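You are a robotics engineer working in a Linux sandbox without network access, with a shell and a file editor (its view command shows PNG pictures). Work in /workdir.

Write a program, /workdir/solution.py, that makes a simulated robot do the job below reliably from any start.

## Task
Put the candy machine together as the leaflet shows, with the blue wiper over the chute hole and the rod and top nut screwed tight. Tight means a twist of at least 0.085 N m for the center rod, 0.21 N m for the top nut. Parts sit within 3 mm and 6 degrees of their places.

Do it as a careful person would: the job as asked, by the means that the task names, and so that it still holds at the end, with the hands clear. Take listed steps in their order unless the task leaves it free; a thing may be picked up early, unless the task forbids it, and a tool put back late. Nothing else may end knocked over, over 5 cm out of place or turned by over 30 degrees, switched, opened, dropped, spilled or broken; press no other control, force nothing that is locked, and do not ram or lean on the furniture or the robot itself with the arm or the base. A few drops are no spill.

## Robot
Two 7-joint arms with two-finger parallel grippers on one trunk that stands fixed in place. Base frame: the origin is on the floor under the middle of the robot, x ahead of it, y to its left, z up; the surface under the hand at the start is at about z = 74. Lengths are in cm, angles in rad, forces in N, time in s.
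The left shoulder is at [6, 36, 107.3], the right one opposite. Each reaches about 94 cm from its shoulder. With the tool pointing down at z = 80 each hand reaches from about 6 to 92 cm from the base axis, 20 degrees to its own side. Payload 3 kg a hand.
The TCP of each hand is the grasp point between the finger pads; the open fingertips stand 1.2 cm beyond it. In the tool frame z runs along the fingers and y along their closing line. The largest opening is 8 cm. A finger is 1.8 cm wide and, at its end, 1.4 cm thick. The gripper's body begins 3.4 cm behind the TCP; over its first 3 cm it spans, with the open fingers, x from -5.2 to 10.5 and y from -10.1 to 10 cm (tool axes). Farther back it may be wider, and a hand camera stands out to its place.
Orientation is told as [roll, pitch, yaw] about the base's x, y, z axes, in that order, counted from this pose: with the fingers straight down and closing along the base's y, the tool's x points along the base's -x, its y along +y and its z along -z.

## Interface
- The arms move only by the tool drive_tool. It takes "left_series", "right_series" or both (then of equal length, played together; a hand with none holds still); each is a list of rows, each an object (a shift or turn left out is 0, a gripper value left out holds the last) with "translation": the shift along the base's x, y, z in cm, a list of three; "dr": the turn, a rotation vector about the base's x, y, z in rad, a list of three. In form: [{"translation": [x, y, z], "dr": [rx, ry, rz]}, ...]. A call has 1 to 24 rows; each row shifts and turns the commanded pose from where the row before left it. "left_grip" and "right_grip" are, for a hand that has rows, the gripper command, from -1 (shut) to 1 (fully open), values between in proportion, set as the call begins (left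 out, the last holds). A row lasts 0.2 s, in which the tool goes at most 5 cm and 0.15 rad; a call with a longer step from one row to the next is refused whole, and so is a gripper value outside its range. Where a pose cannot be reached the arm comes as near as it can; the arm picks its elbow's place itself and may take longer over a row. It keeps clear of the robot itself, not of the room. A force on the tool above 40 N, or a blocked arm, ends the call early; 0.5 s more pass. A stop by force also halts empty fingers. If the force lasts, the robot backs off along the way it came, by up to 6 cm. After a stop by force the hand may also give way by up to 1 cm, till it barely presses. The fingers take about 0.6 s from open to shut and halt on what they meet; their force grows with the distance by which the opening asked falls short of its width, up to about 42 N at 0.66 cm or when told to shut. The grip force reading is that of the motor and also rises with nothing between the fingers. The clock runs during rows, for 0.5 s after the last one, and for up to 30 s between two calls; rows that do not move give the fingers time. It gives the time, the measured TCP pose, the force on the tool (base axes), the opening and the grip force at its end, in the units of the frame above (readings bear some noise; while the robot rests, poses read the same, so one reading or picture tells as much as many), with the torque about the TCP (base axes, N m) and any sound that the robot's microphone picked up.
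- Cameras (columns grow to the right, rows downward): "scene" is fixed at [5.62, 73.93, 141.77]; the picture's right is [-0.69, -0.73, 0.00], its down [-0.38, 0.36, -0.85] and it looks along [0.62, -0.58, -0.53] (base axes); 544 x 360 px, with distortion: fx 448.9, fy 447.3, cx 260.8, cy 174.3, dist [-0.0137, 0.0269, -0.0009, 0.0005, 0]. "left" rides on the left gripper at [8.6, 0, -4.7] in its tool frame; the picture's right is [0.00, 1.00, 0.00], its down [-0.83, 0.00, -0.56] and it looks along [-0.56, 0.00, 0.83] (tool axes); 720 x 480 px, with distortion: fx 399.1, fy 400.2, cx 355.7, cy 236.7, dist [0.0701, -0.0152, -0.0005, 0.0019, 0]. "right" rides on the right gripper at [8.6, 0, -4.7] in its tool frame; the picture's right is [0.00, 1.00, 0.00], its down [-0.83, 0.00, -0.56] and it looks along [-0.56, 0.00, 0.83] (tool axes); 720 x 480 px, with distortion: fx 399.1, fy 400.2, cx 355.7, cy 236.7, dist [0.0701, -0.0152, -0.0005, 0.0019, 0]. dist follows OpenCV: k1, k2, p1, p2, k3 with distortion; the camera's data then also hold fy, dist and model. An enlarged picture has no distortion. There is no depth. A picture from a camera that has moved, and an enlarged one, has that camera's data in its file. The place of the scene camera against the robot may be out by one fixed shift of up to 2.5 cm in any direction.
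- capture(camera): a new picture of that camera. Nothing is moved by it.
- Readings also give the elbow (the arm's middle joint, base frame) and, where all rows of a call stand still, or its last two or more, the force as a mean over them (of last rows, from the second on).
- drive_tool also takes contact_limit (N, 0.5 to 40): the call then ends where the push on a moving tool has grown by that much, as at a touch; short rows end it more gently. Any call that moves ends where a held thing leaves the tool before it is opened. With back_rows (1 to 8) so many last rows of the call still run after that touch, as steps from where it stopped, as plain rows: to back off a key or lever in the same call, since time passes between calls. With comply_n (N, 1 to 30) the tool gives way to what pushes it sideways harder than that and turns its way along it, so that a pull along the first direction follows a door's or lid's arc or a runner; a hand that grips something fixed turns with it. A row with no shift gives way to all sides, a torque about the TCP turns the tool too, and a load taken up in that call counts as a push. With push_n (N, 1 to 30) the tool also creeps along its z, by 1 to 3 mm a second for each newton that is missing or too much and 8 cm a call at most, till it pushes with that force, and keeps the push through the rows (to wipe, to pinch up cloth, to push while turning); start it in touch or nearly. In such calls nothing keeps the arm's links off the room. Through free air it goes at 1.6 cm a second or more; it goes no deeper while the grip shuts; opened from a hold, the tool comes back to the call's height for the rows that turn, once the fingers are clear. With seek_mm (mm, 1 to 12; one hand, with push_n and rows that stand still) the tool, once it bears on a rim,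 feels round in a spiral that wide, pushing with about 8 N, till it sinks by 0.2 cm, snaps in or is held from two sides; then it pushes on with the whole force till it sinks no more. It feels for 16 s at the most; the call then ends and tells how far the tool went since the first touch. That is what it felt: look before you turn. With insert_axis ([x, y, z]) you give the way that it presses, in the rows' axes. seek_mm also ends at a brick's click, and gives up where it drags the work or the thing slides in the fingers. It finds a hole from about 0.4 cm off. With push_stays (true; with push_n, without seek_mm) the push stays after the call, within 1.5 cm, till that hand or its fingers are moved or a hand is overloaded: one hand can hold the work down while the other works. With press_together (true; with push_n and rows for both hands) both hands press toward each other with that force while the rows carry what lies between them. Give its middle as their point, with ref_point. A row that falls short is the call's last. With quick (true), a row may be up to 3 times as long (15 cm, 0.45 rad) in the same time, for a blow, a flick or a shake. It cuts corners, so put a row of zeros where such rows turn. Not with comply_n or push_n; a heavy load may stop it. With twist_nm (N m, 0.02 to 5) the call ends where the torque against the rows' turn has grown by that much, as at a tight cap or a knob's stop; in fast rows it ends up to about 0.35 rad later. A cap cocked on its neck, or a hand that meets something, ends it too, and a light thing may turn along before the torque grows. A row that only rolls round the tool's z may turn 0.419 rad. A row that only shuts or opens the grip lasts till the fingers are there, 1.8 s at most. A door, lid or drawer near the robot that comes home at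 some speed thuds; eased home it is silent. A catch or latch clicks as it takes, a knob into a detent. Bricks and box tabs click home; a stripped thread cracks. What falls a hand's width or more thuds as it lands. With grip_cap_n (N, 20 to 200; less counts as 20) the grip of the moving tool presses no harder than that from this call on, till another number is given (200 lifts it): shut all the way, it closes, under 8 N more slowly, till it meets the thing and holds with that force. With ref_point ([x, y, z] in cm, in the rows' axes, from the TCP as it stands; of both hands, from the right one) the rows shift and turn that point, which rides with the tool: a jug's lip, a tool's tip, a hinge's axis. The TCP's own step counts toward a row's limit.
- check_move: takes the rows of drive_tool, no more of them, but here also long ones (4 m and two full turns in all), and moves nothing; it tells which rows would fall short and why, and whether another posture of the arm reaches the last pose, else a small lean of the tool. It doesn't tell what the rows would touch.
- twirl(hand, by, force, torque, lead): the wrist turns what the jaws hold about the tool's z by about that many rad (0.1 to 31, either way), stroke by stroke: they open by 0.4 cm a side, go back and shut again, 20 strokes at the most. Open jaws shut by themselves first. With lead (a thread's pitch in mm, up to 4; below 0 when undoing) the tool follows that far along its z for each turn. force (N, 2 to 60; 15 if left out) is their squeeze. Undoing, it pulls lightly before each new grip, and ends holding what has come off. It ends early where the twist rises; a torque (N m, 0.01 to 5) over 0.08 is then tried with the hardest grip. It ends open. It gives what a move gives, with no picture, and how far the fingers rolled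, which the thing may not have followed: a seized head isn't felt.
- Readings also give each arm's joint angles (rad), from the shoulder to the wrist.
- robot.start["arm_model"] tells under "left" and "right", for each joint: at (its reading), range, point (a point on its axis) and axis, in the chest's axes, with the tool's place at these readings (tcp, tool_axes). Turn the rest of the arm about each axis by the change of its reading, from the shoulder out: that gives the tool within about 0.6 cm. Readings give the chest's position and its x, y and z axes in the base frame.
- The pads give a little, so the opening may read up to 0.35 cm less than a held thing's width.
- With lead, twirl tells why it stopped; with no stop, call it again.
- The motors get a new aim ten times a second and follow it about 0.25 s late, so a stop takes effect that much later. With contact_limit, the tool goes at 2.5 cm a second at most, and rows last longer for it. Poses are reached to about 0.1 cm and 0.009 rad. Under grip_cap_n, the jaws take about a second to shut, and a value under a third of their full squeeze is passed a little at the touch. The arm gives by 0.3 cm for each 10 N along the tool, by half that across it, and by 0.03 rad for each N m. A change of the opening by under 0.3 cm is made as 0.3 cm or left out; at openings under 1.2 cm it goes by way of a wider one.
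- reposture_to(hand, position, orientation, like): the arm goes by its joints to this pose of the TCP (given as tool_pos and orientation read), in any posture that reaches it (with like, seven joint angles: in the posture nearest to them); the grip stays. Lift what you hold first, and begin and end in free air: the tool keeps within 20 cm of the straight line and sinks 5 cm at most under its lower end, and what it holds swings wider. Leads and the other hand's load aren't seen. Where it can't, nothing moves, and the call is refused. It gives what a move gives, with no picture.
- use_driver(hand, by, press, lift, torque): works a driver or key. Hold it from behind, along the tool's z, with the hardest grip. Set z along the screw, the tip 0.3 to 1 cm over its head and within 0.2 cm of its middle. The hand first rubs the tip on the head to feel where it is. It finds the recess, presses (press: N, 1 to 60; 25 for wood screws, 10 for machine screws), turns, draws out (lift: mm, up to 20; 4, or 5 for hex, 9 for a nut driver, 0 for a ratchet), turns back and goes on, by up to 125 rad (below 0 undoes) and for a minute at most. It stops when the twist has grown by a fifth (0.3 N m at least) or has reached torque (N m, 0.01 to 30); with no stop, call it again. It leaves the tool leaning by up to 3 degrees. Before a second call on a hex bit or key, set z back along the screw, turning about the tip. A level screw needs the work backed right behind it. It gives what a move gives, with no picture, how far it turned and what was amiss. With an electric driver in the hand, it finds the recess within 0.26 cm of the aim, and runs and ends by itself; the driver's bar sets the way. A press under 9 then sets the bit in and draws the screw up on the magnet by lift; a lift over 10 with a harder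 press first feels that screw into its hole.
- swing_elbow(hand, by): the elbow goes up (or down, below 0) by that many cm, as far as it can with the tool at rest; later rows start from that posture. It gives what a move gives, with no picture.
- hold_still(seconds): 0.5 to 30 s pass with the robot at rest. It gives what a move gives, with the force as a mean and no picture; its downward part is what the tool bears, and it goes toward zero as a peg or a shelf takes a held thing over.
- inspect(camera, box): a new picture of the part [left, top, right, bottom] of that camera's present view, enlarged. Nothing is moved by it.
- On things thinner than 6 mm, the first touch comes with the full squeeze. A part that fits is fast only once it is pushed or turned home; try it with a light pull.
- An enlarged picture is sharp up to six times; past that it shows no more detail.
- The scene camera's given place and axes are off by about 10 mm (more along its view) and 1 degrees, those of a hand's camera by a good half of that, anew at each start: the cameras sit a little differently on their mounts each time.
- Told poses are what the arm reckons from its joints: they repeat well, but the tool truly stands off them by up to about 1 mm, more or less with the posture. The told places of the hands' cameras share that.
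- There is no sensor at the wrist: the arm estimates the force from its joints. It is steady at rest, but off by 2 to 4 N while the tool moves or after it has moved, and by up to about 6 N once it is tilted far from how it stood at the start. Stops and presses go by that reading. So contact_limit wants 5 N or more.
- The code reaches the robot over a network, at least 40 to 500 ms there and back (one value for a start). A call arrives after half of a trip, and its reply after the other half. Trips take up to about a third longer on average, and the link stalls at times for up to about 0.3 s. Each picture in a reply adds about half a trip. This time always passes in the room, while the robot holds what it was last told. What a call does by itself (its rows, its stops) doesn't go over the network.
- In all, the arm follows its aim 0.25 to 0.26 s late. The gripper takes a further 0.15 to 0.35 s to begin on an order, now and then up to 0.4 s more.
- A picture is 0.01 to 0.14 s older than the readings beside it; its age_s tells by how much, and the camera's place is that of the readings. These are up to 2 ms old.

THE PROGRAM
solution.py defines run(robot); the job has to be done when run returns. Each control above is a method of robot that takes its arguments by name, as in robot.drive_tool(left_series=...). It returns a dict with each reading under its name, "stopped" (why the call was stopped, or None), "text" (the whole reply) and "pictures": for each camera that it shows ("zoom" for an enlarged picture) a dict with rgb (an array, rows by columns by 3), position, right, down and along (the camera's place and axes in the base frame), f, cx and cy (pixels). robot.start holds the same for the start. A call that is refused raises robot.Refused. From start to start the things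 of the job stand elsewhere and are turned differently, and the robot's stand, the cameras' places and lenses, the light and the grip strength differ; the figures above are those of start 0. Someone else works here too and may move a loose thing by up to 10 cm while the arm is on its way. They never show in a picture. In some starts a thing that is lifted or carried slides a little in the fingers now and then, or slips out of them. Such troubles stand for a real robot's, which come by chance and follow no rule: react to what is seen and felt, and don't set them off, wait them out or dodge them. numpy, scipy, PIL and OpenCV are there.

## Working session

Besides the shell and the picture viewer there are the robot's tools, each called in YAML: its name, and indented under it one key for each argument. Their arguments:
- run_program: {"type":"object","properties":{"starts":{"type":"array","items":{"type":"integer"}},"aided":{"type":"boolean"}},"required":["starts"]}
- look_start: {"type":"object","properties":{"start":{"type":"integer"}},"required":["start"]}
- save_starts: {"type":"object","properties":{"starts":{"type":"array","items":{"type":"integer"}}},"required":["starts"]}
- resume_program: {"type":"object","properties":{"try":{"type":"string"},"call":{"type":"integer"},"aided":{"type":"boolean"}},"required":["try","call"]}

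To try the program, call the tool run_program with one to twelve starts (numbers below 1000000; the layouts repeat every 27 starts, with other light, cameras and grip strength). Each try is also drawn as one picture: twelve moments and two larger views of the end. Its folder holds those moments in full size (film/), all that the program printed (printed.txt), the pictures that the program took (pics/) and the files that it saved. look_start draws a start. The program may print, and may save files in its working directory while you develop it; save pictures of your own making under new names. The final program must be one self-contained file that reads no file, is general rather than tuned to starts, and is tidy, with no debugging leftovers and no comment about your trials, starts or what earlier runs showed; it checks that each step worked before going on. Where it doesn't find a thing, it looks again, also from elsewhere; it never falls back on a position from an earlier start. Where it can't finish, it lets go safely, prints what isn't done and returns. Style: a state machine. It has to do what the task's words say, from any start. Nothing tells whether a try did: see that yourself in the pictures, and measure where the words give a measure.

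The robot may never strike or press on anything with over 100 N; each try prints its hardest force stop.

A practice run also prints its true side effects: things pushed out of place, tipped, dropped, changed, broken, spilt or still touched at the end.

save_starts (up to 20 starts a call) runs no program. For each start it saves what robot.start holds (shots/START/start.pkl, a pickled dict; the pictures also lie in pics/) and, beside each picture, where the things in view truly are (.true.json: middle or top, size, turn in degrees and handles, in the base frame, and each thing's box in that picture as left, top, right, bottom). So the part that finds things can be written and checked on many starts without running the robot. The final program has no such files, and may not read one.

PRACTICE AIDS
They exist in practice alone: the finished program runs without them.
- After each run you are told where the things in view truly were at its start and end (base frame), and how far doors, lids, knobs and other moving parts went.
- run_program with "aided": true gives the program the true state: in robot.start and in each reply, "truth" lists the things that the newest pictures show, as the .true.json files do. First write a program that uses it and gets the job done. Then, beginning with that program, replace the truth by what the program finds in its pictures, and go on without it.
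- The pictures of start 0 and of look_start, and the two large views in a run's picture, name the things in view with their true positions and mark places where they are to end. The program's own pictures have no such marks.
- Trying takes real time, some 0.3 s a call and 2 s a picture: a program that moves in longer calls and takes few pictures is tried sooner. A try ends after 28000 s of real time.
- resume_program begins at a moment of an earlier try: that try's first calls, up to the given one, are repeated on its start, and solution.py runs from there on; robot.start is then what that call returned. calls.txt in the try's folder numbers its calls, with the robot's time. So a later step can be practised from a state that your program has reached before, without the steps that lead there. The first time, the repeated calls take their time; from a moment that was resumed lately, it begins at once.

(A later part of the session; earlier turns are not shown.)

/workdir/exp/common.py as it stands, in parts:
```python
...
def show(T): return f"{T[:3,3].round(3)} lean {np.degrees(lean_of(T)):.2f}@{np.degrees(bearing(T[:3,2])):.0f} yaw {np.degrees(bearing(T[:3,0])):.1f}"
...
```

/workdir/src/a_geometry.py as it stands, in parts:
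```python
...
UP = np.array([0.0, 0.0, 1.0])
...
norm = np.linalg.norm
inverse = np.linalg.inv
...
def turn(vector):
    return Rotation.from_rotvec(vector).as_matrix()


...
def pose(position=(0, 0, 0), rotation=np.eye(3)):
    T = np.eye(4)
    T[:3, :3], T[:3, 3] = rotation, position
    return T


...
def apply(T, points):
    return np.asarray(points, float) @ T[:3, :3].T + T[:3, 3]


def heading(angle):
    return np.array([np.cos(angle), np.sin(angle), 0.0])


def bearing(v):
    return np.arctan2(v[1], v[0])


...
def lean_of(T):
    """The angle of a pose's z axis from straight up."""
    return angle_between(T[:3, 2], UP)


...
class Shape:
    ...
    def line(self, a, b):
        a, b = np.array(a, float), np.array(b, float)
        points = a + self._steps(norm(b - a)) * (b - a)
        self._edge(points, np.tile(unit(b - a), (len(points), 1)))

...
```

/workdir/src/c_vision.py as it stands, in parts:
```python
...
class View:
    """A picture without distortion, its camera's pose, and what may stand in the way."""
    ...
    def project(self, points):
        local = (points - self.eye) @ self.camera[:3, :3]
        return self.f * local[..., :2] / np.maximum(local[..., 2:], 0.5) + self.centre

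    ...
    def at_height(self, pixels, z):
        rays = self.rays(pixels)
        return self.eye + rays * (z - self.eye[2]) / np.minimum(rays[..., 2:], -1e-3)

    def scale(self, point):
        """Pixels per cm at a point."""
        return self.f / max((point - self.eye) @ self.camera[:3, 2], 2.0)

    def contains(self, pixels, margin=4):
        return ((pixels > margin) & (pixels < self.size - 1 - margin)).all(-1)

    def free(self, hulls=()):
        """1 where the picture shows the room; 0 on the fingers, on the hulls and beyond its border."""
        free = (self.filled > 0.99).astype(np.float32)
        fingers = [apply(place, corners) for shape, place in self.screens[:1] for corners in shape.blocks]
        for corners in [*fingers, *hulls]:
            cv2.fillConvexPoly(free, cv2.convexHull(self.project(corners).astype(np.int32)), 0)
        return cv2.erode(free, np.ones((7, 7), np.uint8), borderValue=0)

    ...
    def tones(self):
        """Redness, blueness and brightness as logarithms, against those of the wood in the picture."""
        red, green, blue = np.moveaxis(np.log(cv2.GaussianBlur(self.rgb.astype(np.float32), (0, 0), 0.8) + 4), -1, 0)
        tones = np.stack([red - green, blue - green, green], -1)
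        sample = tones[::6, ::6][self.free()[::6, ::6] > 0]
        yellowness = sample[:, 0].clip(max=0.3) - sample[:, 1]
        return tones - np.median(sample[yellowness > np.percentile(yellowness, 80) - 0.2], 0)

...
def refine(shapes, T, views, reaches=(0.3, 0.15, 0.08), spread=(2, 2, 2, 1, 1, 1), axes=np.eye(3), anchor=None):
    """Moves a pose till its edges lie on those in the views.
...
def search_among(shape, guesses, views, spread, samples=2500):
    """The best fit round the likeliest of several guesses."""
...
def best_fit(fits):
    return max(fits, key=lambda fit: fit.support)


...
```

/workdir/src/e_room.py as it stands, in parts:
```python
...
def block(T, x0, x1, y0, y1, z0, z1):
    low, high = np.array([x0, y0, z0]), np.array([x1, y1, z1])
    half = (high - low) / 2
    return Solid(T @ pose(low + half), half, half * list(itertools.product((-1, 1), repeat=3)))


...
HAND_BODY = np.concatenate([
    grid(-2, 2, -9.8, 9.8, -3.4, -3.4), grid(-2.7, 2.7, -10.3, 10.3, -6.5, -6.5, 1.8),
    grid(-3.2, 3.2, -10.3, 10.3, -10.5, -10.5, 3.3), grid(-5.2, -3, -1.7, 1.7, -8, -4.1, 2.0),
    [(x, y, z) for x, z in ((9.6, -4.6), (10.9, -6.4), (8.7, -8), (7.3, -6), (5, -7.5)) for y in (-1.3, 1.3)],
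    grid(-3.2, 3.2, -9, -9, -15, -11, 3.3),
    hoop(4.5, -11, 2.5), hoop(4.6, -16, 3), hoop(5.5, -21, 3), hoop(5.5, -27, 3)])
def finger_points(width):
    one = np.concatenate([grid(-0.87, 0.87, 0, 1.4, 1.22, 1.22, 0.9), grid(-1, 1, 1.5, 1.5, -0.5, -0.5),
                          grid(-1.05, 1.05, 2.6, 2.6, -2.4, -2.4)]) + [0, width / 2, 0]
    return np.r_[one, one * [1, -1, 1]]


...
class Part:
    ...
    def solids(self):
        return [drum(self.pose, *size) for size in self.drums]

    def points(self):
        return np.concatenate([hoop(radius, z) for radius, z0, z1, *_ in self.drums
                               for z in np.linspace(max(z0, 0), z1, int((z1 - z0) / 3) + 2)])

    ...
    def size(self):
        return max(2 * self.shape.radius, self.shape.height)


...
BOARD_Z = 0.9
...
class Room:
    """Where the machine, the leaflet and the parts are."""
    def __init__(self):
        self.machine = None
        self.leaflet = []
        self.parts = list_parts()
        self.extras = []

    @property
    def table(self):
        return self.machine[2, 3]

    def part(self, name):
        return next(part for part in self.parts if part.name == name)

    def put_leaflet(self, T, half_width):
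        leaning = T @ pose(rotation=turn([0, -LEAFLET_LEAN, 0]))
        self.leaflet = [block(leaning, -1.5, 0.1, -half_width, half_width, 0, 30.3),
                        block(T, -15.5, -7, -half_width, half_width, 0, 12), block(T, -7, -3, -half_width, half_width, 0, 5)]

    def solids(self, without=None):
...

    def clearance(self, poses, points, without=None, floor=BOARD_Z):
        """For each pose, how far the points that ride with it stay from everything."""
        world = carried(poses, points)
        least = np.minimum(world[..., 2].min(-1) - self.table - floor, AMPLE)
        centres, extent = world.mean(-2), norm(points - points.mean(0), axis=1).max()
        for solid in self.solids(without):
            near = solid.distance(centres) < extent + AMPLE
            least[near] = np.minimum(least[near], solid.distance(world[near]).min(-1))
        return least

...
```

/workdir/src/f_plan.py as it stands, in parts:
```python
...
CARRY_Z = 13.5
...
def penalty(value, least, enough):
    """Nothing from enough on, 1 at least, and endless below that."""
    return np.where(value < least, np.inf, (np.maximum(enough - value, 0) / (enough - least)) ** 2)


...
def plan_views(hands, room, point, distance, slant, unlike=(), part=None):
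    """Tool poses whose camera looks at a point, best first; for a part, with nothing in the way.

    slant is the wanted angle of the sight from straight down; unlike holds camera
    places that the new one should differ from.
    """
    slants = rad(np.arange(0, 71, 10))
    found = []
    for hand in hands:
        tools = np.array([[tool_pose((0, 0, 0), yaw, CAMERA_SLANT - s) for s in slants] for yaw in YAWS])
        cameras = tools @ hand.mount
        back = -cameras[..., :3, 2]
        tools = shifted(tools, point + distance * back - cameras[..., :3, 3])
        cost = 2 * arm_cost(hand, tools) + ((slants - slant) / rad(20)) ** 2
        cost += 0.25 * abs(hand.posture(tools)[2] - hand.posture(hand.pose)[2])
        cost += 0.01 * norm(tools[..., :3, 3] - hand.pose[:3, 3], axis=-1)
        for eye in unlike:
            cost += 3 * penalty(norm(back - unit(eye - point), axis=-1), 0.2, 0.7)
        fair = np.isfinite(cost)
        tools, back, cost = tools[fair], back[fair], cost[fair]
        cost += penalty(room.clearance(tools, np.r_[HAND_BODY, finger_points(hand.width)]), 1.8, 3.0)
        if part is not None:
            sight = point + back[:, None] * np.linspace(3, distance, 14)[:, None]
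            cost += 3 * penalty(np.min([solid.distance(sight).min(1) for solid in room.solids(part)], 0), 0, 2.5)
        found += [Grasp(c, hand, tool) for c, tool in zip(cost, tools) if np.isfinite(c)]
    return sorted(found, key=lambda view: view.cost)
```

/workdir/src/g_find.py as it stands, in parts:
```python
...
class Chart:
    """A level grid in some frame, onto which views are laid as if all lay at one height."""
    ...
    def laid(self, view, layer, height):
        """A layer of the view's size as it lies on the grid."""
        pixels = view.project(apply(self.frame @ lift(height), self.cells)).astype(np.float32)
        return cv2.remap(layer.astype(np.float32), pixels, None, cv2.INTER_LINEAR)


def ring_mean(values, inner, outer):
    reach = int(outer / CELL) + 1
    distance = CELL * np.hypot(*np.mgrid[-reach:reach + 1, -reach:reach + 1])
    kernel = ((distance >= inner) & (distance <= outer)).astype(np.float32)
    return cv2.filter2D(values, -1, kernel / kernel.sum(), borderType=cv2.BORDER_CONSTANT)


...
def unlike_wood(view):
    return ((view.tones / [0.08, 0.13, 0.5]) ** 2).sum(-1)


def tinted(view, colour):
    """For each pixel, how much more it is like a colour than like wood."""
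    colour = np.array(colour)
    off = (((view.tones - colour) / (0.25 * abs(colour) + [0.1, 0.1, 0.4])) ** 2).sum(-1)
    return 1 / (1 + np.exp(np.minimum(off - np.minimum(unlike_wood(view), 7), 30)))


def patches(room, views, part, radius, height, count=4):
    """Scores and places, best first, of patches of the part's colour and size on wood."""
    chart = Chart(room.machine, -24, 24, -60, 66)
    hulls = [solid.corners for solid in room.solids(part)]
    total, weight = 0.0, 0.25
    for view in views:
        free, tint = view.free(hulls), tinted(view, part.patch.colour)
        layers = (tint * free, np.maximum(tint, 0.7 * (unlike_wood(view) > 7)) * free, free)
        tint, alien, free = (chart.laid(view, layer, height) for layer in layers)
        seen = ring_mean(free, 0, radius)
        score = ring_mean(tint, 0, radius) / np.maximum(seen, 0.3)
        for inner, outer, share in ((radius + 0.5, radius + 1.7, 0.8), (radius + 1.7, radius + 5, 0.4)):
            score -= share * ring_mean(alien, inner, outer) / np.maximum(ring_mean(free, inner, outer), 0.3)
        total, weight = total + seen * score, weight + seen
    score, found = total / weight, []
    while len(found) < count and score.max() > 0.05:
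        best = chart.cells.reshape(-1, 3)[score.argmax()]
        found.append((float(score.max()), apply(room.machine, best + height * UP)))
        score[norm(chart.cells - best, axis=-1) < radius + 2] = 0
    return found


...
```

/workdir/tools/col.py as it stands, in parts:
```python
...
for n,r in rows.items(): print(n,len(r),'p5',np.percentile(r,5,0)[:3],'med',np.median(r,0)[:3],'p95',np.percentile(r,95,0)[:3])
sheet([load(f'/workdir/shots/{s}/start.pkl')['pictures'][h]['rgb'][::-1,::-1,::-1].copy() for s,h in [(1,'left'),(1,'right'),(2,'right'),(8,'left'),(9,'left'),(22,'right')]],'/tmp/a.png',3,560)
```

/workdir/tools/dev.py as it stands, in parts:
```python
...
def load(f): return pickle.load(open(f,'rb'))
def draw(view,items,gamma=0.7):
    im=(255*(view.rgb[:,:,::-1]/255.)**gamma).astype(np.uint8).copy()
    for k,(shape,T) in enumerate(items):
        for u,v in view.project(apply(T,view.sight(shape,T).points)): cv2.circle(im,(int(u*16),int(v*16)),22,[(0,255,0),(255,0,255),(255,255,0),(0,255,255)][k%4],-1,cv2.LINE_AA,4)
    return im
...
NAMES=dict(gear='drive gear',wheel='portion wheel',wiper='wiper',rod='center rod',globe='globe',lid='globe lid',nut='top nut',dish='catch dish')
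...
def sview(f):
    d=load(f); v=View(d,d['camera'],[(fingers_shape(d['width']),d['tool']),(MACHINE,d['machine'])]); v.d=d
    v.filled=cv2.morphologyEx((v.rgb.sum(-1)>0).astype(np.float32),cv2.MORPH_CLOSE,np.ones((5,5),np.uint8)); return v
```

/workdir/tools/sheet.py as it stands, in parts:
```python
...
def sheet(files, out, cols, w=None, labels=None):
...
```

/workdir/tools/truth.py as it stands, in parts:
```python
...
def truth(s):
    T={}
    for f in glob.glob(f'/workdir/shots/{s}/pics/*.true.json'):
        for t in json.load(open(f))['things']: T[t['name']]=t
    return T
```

```bash
cd /workdir; for s in 14 20; do cat runs/010_start$s/printed.txt | tail -8; tail -8 runs/010_start$s/calls.txt | cut -c1-260; done; cat tools/truth.py tools/sheet.py
cat > /tmp/t1.py <<'E'
from dev import *
for s in (2,14,20):
    V=[sview(f'runs/010_start{s}/s{k}.pkl') for k in range(4)]
    room=Room(); room.machine=V[0].d['machine']; room.put_leaflet(load(f'runs/010_start{s}/leaflet.pkl'),21.3)
    for name in ('dish','wheel'):
        p=room.part(name); P=patches(room,V,p,p.patch.radius,p.patch.centre[2]+0.7)
        print(s,name,[(round(a,2),b[:2].round(0).tolist()) for a,b in P],truth(s)[NAMES[name]]['centre'])
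ims=[]
for s in (14,20):
    for k in range(4): ims.append(draw(sview(f'runs/010_start{s}/s{k}.pkl'),[]))
cv2.imwrite('/tmp/a.png',np.vstack([np.hstack([cv2.resize(i,(480,320)) for i in ims[j:j+4]]) for j in (0,4)]))
E
tools/py /tmp/t1.py
```

```text
    return self.go_to_best(plan_views(hands or self.hands, self.room, point, distance, slant, unlike, part)).hand
           ~~~~~~~~~~~~~~~^^^^^^^^^^^^^^^^^^^^^^^^^^^^^^^^^^^^^^^^^^^^^^^^^^^^^^^^^^^^^^^^^^^^^^^^^^^^^^^^^^
  File "solution.py", line 1288, in go_to_best
    if self.go(option.hand, option.tool, load):
       ~~~~~~~^^^^^^^^^^^^^^^^^^^^^^^^^^^^^^^^
  File "solution.py", line 1273, in go
    raise Trouble(f'the {hand.side} hand was stopped on its way: {stopped}')
<run_path>.Trouble: the right hand was stopped on its way: stopped in row 7 (right hand): the force on the tool passed its limit at 69 N (the readings are from after the stop); the commanded pose is now the measured one
90 96.9 s check_move
91 98.6 s drive_tool
92 99.7 s hold_still
93 99.7 s inspect
94 102.1 s check_move
95 105.9 s drive_tool
96 105.9 s check_move
97 107.8 s drive_tool
    return self.go_to_best(plan_views(hands or self.hands, self.room, point, distance, slant, unlike, part)).hand
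           ~~~~~~~~~~~~~~~^^^^^^^^^^^^^^^^^^^^^^^^^^^^^^^^^^^^^^^^^^^^^^^^^^^^^^^^^^^^^^^^^^^^^^^^^^^^^^^^^^
  File "solution.py", line 1288, in go_to_best
    if self.go(option.hand, option.tool, load):
       ~~~~~~~^^^^^^^^^^^^^^^^^^^^^^^^^^^^^^^^
  File "solution.py", line 1273, in go
    raise Trouble(f'the {hand.side} hand was stopped on its way: {stopped}')
<run_path>.Trouble: the right hand was stopped on its way: stopped in row 7 (right hand): the force on the tool passed its limit at 262 N (the readings are from after the stop); the commanded pose is now the measured one
80 95.4 s check_move
81 97.3 s drive_tool
82 98.4 s hold_still
83 98.6 s inspect
84 101.0 s check_move
85 104.8 s drive_tool
86 105.0 s check_move
87 107.0 s drive_tool
import json,pickle,glob
def truth(s):
    T={}
    for f in glob.glob(f'/workdir/shots/{s}/pics/*.true.json'):
        for t in json.load(open(f))['things']: T[t['name']]=t
    return T
import sys, cv2, numpy as np
def sheet(files, out, cols, w=None, labels=None):
    ims=[cv2.imread(f) if isinstance(f,str) else f for f in files]
    if w is None: w=ims[0].shape[1]
    h=int(ims[0].shape[0]*w/ims[0].shape[1])
    res=[]
    for i,im in enumerate(ims):
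        s=min(w/im.shape[1],h/im.shape[0])
        r=cv2.resize(im,(int(im.shape[1]*s),int(im.shape[0]*s)),interpolation=cv2.INTER_AREA if s<1 else cv2.INTER_CUBIC)
        c=np.zeros((h,w,3),np.uint8); c[:r.shape[0],:r.shape[1]]=r
        if labels: cv2.putText(c,str(labels[i]),(4,16),0,0.55,(0,255,255),2)
        res.append(c)
    while len(res)%cols: res.append(np.zeros((h,w,3),np.uint8))
    cv2.imwrite(out,np.vstack([np.hstack(res[i:i+cols]) for i in range(0,len(res),cols)]))
if __name__=='__main__':
    out=sys.argv[1]; cols=int(sys.argv[2]); w=int(sys.argv[3]); fs=sys.argv[4:]
    sheet(fs,out,cols,w,[f.split('/')[-1][:-4] for f in fs])
2 dish [(0.69, [62.0, 31.0]), (0.42, [96.0, 66.0]), (0.39, [66.0, -56.0]), (0.35, [87.0, -56.0])] [61.6, 30.9, 75.9]
2 wheel [(0.38, [95.0, 68.0]), (0.32, [62.0, 33.0]), (0.31, [57.0, 68.0]), (0.3, [76.0, 51.0])] [58.2, -5.0, 75.9]
14 dish [(0.67, [58.0, 29.0]), (0.49, [95.0, 66.0]), (0.39, [66.0, -56.0]), (0.35, [87.0, -56.0])] [58.5, 28.4, 75.6]
14 wheel [(0.39, [63.0, -5.0]), (0.37, [95.0, 68.0]), (0.35, [72.0, 52.0]), (0.31, [57.0, 68.0])] [62.3, -5.1, 76.0]
20 dish [(0.78, [61.0, 19.0]), (0.5, [96.0, 61.0]), (0.42, [61.0, -61.0]), (0.42, [95.0, -61.0])] [61.1, 19.6, 75.9]
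20 wheel [(0.72, [78.0, -12.0]), (0.35, [80.0, 63.0]), (0.32, [57.0, 63.0]), (0.3, [60.0, 21.0])] [78.5, -11.3, 76.1]
```

View /tmp/a.png

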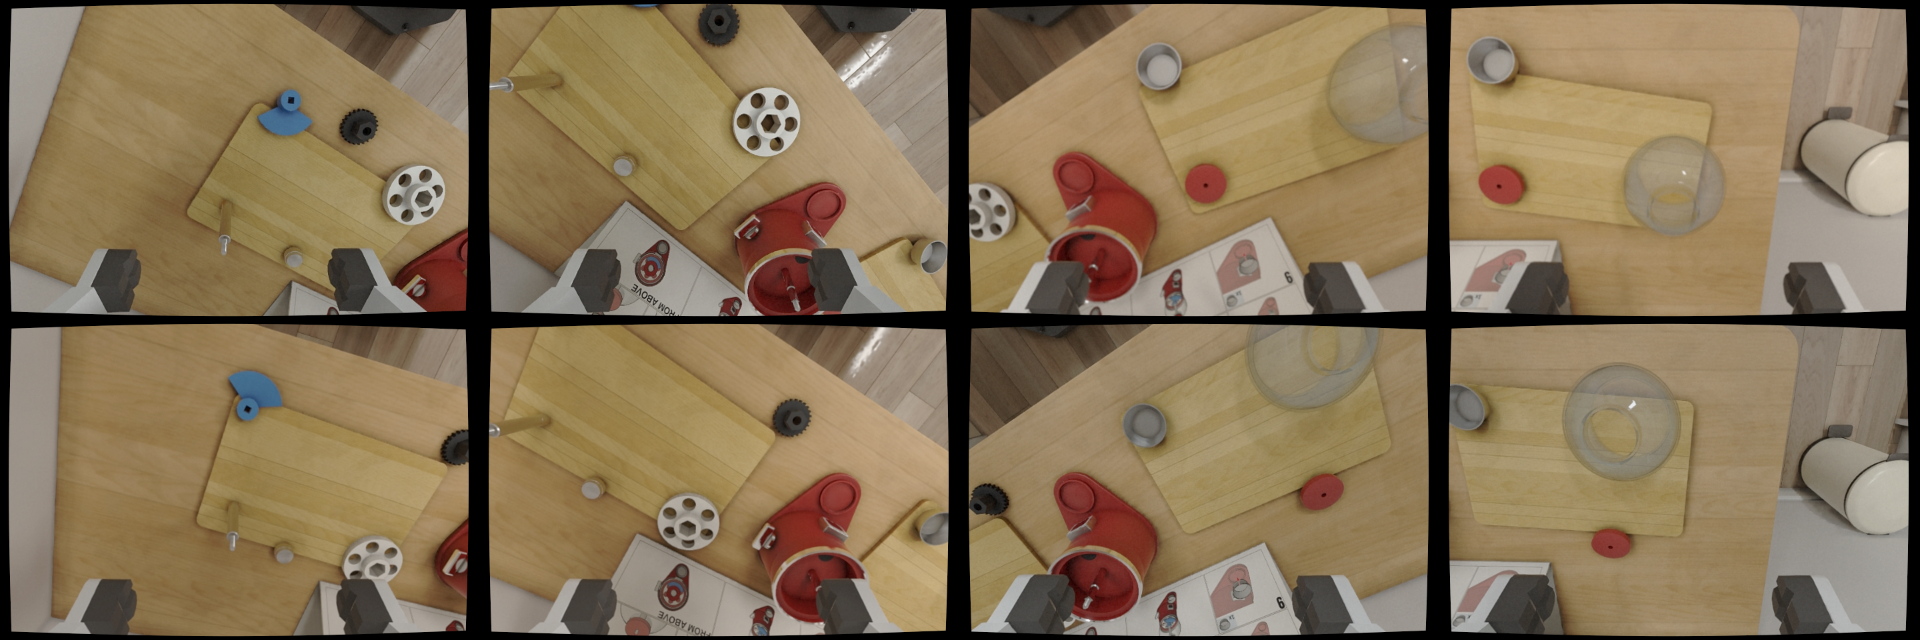

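```bash
cd /workdir; cat > /tmp/t1.py <<'E'
from dev import *
rows=[]
for s in (2,14,20):
    V=[sview(f'runs/010_start{s}/s{k}.pkl') for k in range(4)]
    M=V[0].d['machine']; print(s,show(M) if 0 else M[:3,3],np.degrees(bearing(M[:3,0])))
    ch=Chart(M,-35,35,-75,85); tot=0;w=1e-6
    for v in V:
        f=ch.laid(v,v.free(),0)[...,None]; tot=tot+ch.laid(v,v.rgb,0)*f; w=w+f
    im=(tot/w).astype(np.uint8)[:,:,::-1].copy()
    im=cv2.resize(im,None,fx=2,fy=2)
    for x in range(-30,35,10): cv2.line(im,(0,(x+35)*8),(1280,(x+35)*8),(255,0,0),1); cv2.putText(im,str(x),(0,(x+35)*8),0,.5,(0,255,255))
    for y in range(-70,85,10): cv2.line(im,((y+75)*8,0),((y+75)*8,600),(255,0,0),1); cv2.putText(im,str(y),((y+75)*8,12),0,.5,(0,255,255))
    rows.append(im)
cv2.imwrite('/tmp/a.png',np.vstack(rows))
E
tools/py /tmp/t1.py; ls runs/010_start14/pics | tail -24; cat runs/010_start14/pics/$(ls runs/010_start14/pics | grep json | tail -1)
```

```text
2 [73.957 10.176 73.91 ] 179.45561554349996
14 [73.937 10.221 73.859] 179.78544536075557
20 [73.99   5.18  74.016] -179.99906995869287
052_right.json
052_right.png
056_right.json
056_right.png
063_left.json
063_left.png
068_left.json
068_left.png
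073_zoom.json
073_zoom.png
078_zoom.json
078_zoom.png
083_zoom.json
083_zoom.png
088_zoom.json
088_zoom.png
093_zoom.json
093_zoom.png
097_zoom.json
097_zoom.png
105_zoom.json
105_zoom.png
109_zoom.json
109_zoom.png
{"position": [72.47, 72.43, 89.44], "right": [0.2605, 0.9655, -0.0044], "down": [0.4836, -0.1265, 0.8661], "along": [0.8356, -0.2277, -0.4999], "f": 1479.6, "cx": 361.3, "cy": 243.5, "age_s": 0.041}
```

View /tmp/a.png

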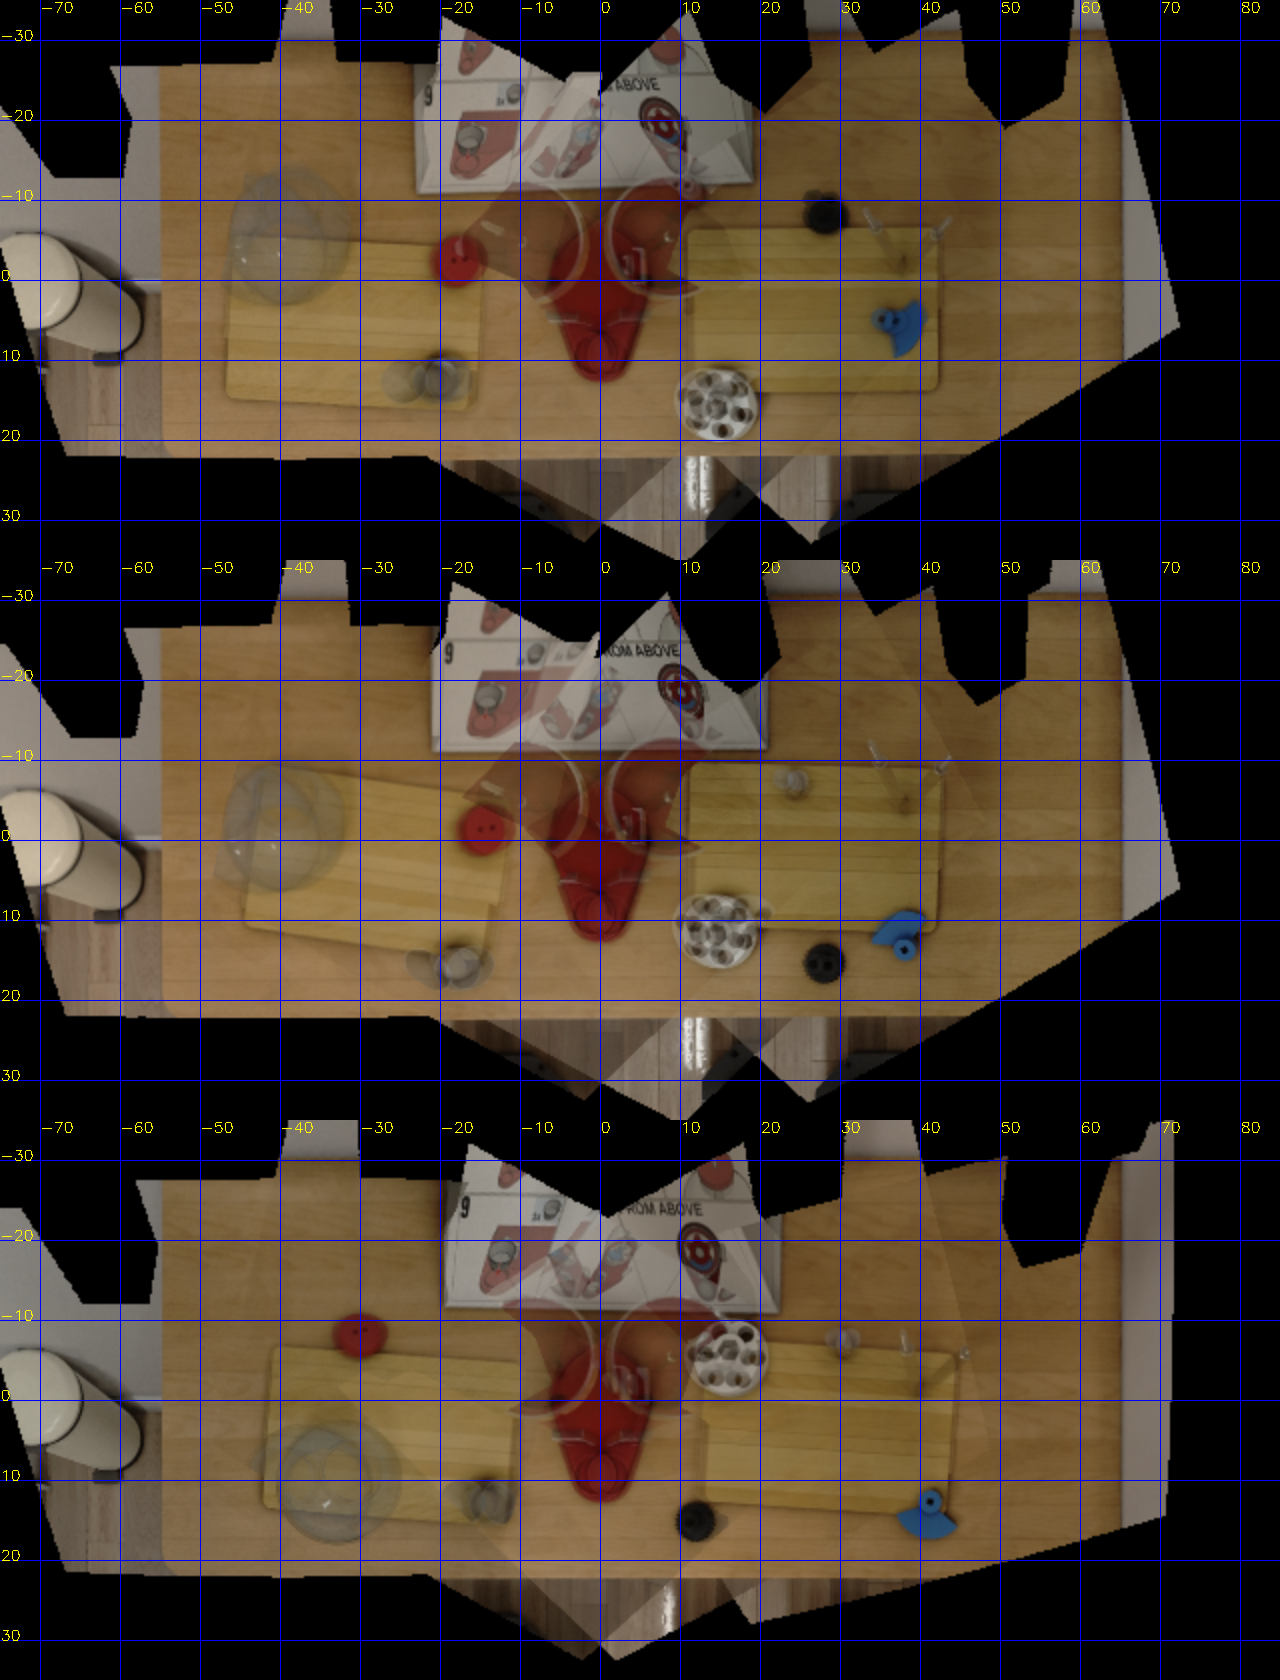

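```bash
cd /workdir; ls runs/010_start20/pics | grep png | tail -9; python tools/sheet.py /tmp/a.png 4 480 runs/010_start14/pics/{093,097,105,109}_zoom.png $(ls runs/010_start20/pics/*.png | tail -4)
```

```text
058_right.png
065_left.png
070_left.png
075_zoom.png
080_zoom.png
085_zoom.png
090_zoom.png
095_zoom.png
099_zoom.png
```

View /tmp/a.png

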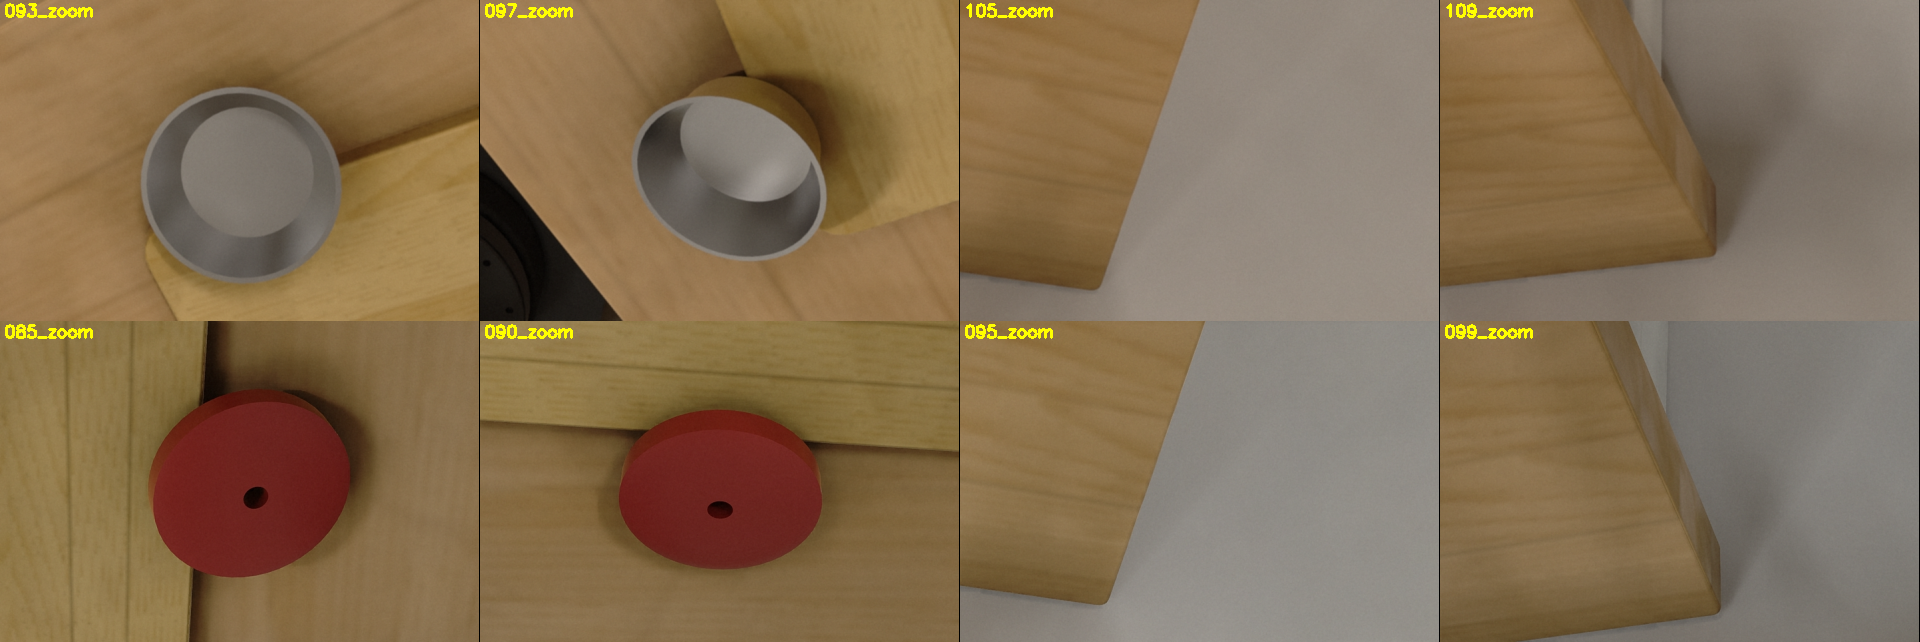

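```bash
cd /workdir; df -h . | tail -1
python - <<'E'
import re
p='src/e_room.py'; s=open(p).read()
s=s.replace('''        self.extras = []

''','''        self.extras = []
        self.bounds = (-25.0, 20.0, -56.0, 56.0)

''')
s=s.replace('''    def clearance(self, poses''','''    def walls(self):
        """Whatever lies behind the table and beside it counts as a wall."""
        back, front, left, right = self.bounds
        return [block(self.machine, *ground, 0, 100) for ground in (
            (back - 40, back, left, right), (back, front, left - 40, left), (back, front, right, right + 40))]

    def clearance(self, poses''')
s=s.replace("for solid in self.solids(without):\n            near","for solid in self.solids(without) + self.walls():\n            near")
open(p,'w').write(s)

p='src/f_plan.py'; s=open(p).read()
s=s.replace("cost += penalty(room.clearance(tools, np.r_[HAND_BODY, finger_points(hand.width)]), 1.8, 3.0)",
"cost += penalty(room.clearance(tools, np.r_[HAND_BODY, finger_points(hand.width)], floor=CARRY_Z - 2), 1.8, 3.0)")
open(p,'w').write(s)

p='src/g_find.py'; s=open(p).read()
i=s.index('def patches(')
s=s[:i]+'''def table_bounds(room, views):
    """How far the table's wood is seen to reach from the machine: back, front, left and right."""
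    chart = Chart(room.machine, -45, 45, -90, 90)
    hulls = [solid.corners for solid in room.solids()]
    frees = [view.free(hulls) for view in views]
    seen = sum(chart.laid(view, free, 0) for view, free in zip(views, frees))
    wood = sum(chart.laid(view, free * (unlike_wood(view) < 7), 0) for view, free in zip(views, frees))
    x, y = chart.cells[:, 0, 0], chart.cells[0, :, 1]
    bounds = []
    for places, strip, axis in ((x, np.s_[:, abs(y) < 50], 1), (y, np.s_[abs(x) < 18], 0)):
        beyond = wood[strip].sum(axis) < 0.3 * seen[strip].sum(axis) + 1
        bounds += [places[beyond & (places < -15)].max(initial=places[0]), places[beyond & (places > 15)].min(initial=places[-1])]
    return tuple(bounds)


def patches(room, views, part, radius, height, count=4):
    """Scores and places, best first, of patches of the part's colour and size on the table."""
    chart = Chart(room.machine, *room.bounds)
    hulls = [solid.corners for solid in room.solids(part)]
    low, high = np.reshape(room.bounds, (2, 2)).T
    total, weight = 0.0, 0.25
    for view in views:
        ground = apply(inverse(room.machine), view.at_height(np.mgrid[:view.size[0], :view.size[1]].T, room.table))
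        free = view.free(hulls) * ((ground[..., :2] > low + 0.5) & (ground[..., :2] < high - 0.5)).all(-1)
        tint = tinted(view, part.patch.colour)
        layers = (tint * free, np.maximum(tint, 0.7 * (unlike_wood(view) > 7)) * free, free)
        tint, alien, free = (chart.laid(view, layer, height) for layer in layers)
        seen = ring_mean(free, 0, radius)
        score = ring_mean(tint, 0, radius) / np.maximum(seen, 0.3)
        for inner, outer, share in ((radius + 0.5, radius + 1.7, 0.7), (radius + 1.7, radius + 5, 0.2)):
            score -= share * ring_mean(alien, inner, outer) / np.maximum(ring_mean(free, inner, outer), 0.3)
        total, weight = total + seen * score, weight + seen
    score, found = total / weight, []
    while len(found) < count and score.max() > 0.1:
        best = chart.cells.reshape(-1, 3)[score.argmax()]
        found.append((float(score.max()), apply(room.machine, best + height * UP)))
        score[norm(chart.cells - best, axis=-1) < radius + 2] = 0
    return found


def resting(room, part, point, rotation):
    """The pose of a part that lies so turned with its patch over a point."""
    T = pose(rotation=rotation)
    shift = point - apply(T, part.patch.centre)
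    shift[2] = room.table + BOARD_Z / 2 - apply(T, part.points())[:, 2].min()
    return pose(shift) @ T


def recognise(room, part, point, views):
    """The best fit of a part round a patch: lying flat or leaning, upright or upside down."""
    yaws = np.arange(12) * np.pi / 6 if part.turns == 1 else [0.0]
    spread = (1.0, 1.0, 0.6, 0.16, 0.16, np.pi / len(yaws) / part.turns if part.turns else 0.001)
    leans = [0.32 * heading(a) for a in np.arange(7) * 2 * np.pi / 7]
    fits = []
    for flip, tilts in itertools.product((0, np.pi), ([0 * UP], leans)):
        guesses = [resting(room, part, point, turn(tilt) @ turn(UP * yaw) @ turn([flip, 0, 0]))
                   for tilt in tilts for yaw in yaws]
        fit = search_among(part.shape, guesses, views, spread)
        fits.append(refine(part.shape, fit.pose, views, (0.15, 0.08)))
        if fits[-1].support > 0.82 and part.name != 'nut':
            break
    return best_fit(fits)


'''
open(p,'w').write(s)
E
cat > /tmp/t1.py <<'E'
from dev import *
for s in (2,14,20):
    V=[sview(f'runs/010_start{s}/s{k}.pkl') for k in range(4)]
    room=Room(); room.machine=V[0].d['machine']; room.put_leaflet(load(f'runs/010_start{s}/leaflet.pkl'),21.3)
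    room.bounds=table_bounds(room,V); print(s,room.bounds)
    for p in room.parts:
        P=patches(room,V,p,p.patch.radius,p.patch.centre[2]+0.7); c=np.array(truth(s)[NAMES[p.name]]['centre'])
        print(' ',p.name,[(round(a,2),round(float(norm((b-c)[:2])),1)) for a,b in P])
# dish of start 14
import json
def pic(f):
    d=json.load(open(f+'.json')); d['rgb']=cv2.imread(f+'.png')[:,:,::-1].copy(); return d
def cam(d): return pose(d['position'],np.array([d['right'],d['down'],d['along']]).T)
lid=load('runs/010_start14/lid0.pkl'); fix=inverse(cam(pic('runs/010_start14/pics/083_zoom')))@lid['camera']
V=[View(d,cam(d)@fix) for d in (pic('runs/010_start14/pics/093_zoom'),pic('runs/010_start14/pics/097_zoom'))]
room=Room(); room.machine=lid['machine']; p=room.part('dish'); t=time.time()
f=recognise(room,p,np.array([58.2,28.9,76]),V); print(f.support,apply(f.pose,p.shape.middle),np.degrees(lean_of(f.pose)),time.time()-t)
sheet([draw(v,[(p.shape,f.pose)]) for v in V],'/tmp/a.png',2,600)
E
tools/py /tmp/t1.py
```

```text
/dev/vda        252G  2.0G   80G   3% /
2 (np.float64(-31.25), np.float64(26.25), np.float64(-69.0), np.float64(65.25))
  gear [(0.84, 0.4), (0.62, 52.6), (0.53, 52.7), (0.49, 32.0)]
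  wheel [(0.45, 82.0), (0.39, 59.1), (0.39, 0.4), (0.35, 37.7)]
  wiper [(0.73, 0.7), (0.24, 58.2)]
  rod [(0.8, 0.3), (0.67, 22.4), (0.62, 61.7), (0.53, 73.9)]
  globe [(0.74, 0.5), (0.34, 19.3), (0.3, 25.4), (0.29, 23.7)]
  lid [(0.87, 0.2), (0.25, 21.4), (0.19, 59.3), (0.18, 27.2)]
  nut [(0.51, 0.5), (0.48, 40.5), (0.42, 45.9), (0.41, 67.8)]
  dish [(0.74, 0.2), (0.5, 49.5), (0.42, 49.6), (0.38, 45.1)]
14 (np.float64(-31.0), np.float64(26.0), np.float64(-68.75), np.float64(65.25))
  gear [(0.82, 0.4), (0.59, 46.1), (0.53, 92.7), (0.51, 42.8)]
  wheel [(0.48, 0.3), (0.43, 57.9), (0.42, 80.0), (0.33, 17.7)]
  wiper [(0.67, 0.6), (0.23, 55.9), (0.14, 9.9)]
  rod [(0.81, 0.4), (0.73, 13.5), (0.56, 62.7), (0.55, 78.2)]
  globe [(0.72, 0.3), (0.35, 19.5), (0.3, 22.8), (0.24, 52.3)]
  lid [(0.87, 0.0), (0.35, 18.6), (0.3, 55.8), (0.24, 25.8)]
  nut [(0.79, 0.3), (0.49, 47.7), (0.44, 80.4), (0.44, 81.8)]
  dish [(0.73, 0.5), (0.54, 53.0), (0.43, 46.1), (0.42, 24.3)]
20 (np.float64(-30.75), np.float64(32.25), np.float64(-68.5), np.float64(65.25))
  gear [(0.74, 26.2), (0.71, 0.5), (0.52, 78.1), (0.45, 27.4)]
  wheel [(0.73, 0.4), (0.43, 30.6), (0.37, 75.7), (0.37, 53.1)]
  wiper [(0.66, 0.5), (0.28, 54.9), (0.12, 29.1)]
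  rod [(0.8, 0.3), (0.59, 45.6), (0.56, 91.3), (0.55, 75.0)]
  globe [(0.58, 0.3), (0.37, 55.1), (0.36, 27.2), (0.31, 23.9)]
  lid [(0.8, 0.2), (0.29, 32.5), (0.18, 55.9), (0.14, 36.3)]
  nut [(0.78, 0.4), (0.57, 87.3), (0.56, 66.1), (0.54, 48.1)]
  dish [(0.81, 0.2), (0.53, 54.3), (0.46, 35.4), (0.45, 18.9)]
0.8096467939721681 [58.423 28.35  75.431] 17.896796039931107 2.5225021839141846
```

```bash
cd /workdir; cat > /tmp/t1.py <<'E'
from dev import *
for s in (2,14,20):
    V=[sview(f'runs/010_start{s}/s{k}.pkl') for k in range(4)]
    room=Room(); room.machine=M=V[0].d['machine']
    for p in room.parts:
        c=np.array(truth(s)[NAMES[p.name]]['centre']); out=[]
        if p.name=='rod': c[2]=84.2
        for v in V:
            px=v.project(c)
            if not v.contains(px,20) or v.free()[int(px[1]),int(px[0])]==0: continue
            r=p.patch.radius*v.scale(c)*.8; yy,xx=np.mgrid[:480,:720]; m=(np.hypot(xx-px[0],yy-px[1])<r)&(v.tones[...,1]>0.12)&(v.free()>0)
            if m.sum()>5: out.append(np.percentile(v.tones[m],[25,75],axis=0).T.round(2).tolist())
        print(s,p.name,p.patch.colour,str(out).replace('0000000','').replace('9999999','')[:0], [np.round(o,2).ravel().tolist() for o in np.array(out,float)])
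    ch=Chart(M,-45,45,-90,90); seen=sum(ch.laid(v,v.free(),0) for v in V); b=sum(ch.laid(v,v.free()*v.tones[...,1],0) for v in V)/(seen+1e-6); b[seen<.5]=np.nan
    x, y = ch.cells[:, 0, 0], ch.cells[0, :, 1]
    print('x',np.nanmedian(b[:,abs(y)<50],1)[(x>16)&(x<30)][::4].round(2)); print('y',np.nanmedian(b[abs(x)<18],0)[(y>-64)&(y<-34)][::6].round(2),np.nanmedian(b[abs(x)<18],0)[(y>50)&(y<70)][::6].round(2))
E
tools/py /tmp/t1.py 2>/dev/null
```

```text
2 gear (-0.12, 0.33, -1.35)  [[-0.21, -0.14, 0.44, 0.51, -1.85, -1.44], [-0.21, -0.16, 0.51, 0.56, -1.78, -1.42]]
2 wheel (-0.17, 0.39, 0.0)  [[-0.22, -0.15, 0.39, 0.52, -0.31, 0.66], [-0.23, -0.11, 0.42, 0.58, -0.31, 0.71]]
2 wiper (-0.82, 0.92, -0.47)  [[-0.91, -0.87, 0.98, 1.05, -0.53, -0.3], [-0.84, -0.81, 1.06, 1.1, -0.47, -0.32]]
2 rod (-0.17, 0.39, 0.0)  [[-0.21, -0.16, 0.45, 0.5, 0.02, 0.24], [-0.21, -0.18, 0.53, 0.56, 0.02, 0.16]]
2 globe (-0.12, 0.23, 0.0)  [[-0.13, -0.09, 0.2, 0.28, -0.09, 0.04], [-0.11, -0.08, 0.17, 0.24, -0.17, -0.02]]
2 lid (0.84, 0.29, -1.0)  [[0.92, 0.97, 0.32, 0.35, -1.13, -1.07], [0.93, 0.98, 0.29, 0.32, -1.17, -1.12]]
2 nut (-0.17, 0.39, 0.0)  [[-0.19, -0.16, 0.44, 0.48, -0.25, -0.02], [-0.2, -0.18, 0.53, 0.56, -0.22, 0.09], [-0.1, 1.02, 0.35, 0.41, -1.5, -0.04]]
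2 dish (-0.17, 0.39, 0.0)  [[-0.22, -0.2, 0.53, 0.58, -0.17, 0.19], [-0.19, -0.17, 0.38, 0.41, -0.37, -0.13], [-0.17, -0.15, 0.35, 0.37, -0.44, -0.27]]
x [0.11 0.12 0.14 0.12 0.12 0.12 0.28 0.29 0.28 0.28 0.3  0.43 0.44 0.45]
y [ 0.28  0.29  0.28  0.29  0.37  0.37  0.05  0.03  0.02  0.02  0.02 -0.02  0.    0.03  0.04  0.06  0.07  0.05  0.03  0.  ] [-0.01  0.01  0.02  0.03  0.02  0.02  0.03  0.03  0.01 -0.02  0.43  0.49  0.49  0.49]
14 gear (-0.12, 0.33, -1.35)  [[-0.22, -0.15, 0.45, 0.53, -1.8, -1.08], [-0.21, -0.17, 0.53, 0.57, -1.57, -1.12]]
14 wheel (-0.17, 0.39, 0.0)  [[-0.22, -0.13, 0.38, 0.52, -0.42, 0.56], [-0.22, -0.11, 0.44, 0.57, -0.21, 0.62], [-0.2, -0.13, 0.33, 0.43, -0.54, 0.26]]
14 wiper (-0.82, 0.92, -0.47)  [[-0.83, -0.79, 0.92, 0.97, -0.42, -0.15]]
14 rod (-0.17, 0.39, 0.0)  [[-0.2, -0.16, 0.45, 0.51, -0.05, 0.2], [-0.2, -0.15, 0.5, 0.58, 0.05, 0.29]]
14 globe (-0.12, 0.23, 0.0)  [[-0.12, -0.09, 0.2, 0.28, -0.02, 0.07], [-0.11, -0.09, 0.17, 0.24, -0.11, 0.04]]
14 lid (0.84, 0.29, -1.0)  [[0.93, 0.98, 0.32, 0.34, -1.11, -1.06], [0.92, 0.98, 0.28, 0.31, -1.13, -1.08]]
14 nut (-0.17, 0.39, 0.0)  [[-0.19, -0.11, 0.26, 0.51, -0.05, 0.09], [-0.19, -0.17, 0.53, 0.56, 0.08, 0.14]]
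14 dish (-0.17, 0.39, 0.0)  [[-0.21, -0.17, 0.51, 0.58, -0.23, 0.14], [-0.2, -0.19, 0.44, 0.45, 0.06, 0.26], [-0.19, -0.18, 0.39, 0.4, -0.16, 0.09]]
x [0.14 0.12 0.14 0.11 0.11 0.11 0.28 0.29 0.28 0.29 0.3  0.43 0.44 0.47]
y [0.28 0.29 0.29 0.28 0.29 0.37 0.08 0.02 0.02 0.02 0.02 0.01 0.07 0.07 0.09 0.07 0.03 0.03 0.02 0.02] [ 0.    0.01  0.01  0.03  0.02  0.02  0.02  0.02 -0.   -0.02  0.46  0.49  0.5   0.5 ]
20 gear (-0.12, 0.33, -1.35)  [[-0.21, -0.14, 0.49, 0.56, -1.48, -0.93], [-0.2, -0.04, 0.3, 0.43, -2.15, -1.51]]
20 wheel (-0.17, 0.39, 0.0)  [[-0.21, -0.17, 0.44, 0.51, -0.13, 0.44], [-0.2, -0.15, 0.45, 0.54, -0.32, 0.3]]
20 wiper (-0.82, 0.92, -0.47)  [[-0.9, -0.88, 0.93, 0.98, -0.34, -0.19]]
20 rod (-0.17, 0.39, 0.0)  [[-0.21, -0.16, 0.45, 0.51, -0.07, 0.29]]
20 globe (-0.12, 0.23, 0.0)  [[-0.12, -0.1, 0.16, 0.23, 0.01, 0.09], [-0.13, -0.09, 0.15, 0.24, -0.05, 0.04]]
20 lid (0.84, 0.29, -1.0)  [[0.85, 0.9, 0.33, 0.36, -1.12, -1.07], [0.89, 0.95, 0.28, 0.3, -1.16, -1.08]]
20 nut (-0.17, 0.39, 0.0)  [[-0.19, -0.16, 0.41, 0.5, -0.04, 0.05], [-0.18, -0.16, 0.5, 0.54, 0.02, 0.07]]
20 dish (-0.17, 0.39, 0.0)  [[-0.2, -0.17, 0.49, 0.53, -0.34, -0.06], [-0.18, -0.16, 0.37, 0.4, -0.44, -0.17], [-0.18, -0.16, 0.36, 0.38, -0.41, -0.21]]
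x [0.13 0.09 0.11 0.11 0.11 0.11 0.23 0.25 0.25 0.26 0.27 0.28 0.28 0.28]
y [ 0.26  0.28  0.28  0.28  0.27  0.28  0.1   0.03  0.02  0.02  0.02  0.02  0.02  0.02 -0.   -0.03 -0.01  0.02  0.02  0.02] [-0.   -0.   -0.01  0.01  0.01  0.02  0.03  0.03  0.   -0.03  0.47  0.48  0.48  0.49]
```

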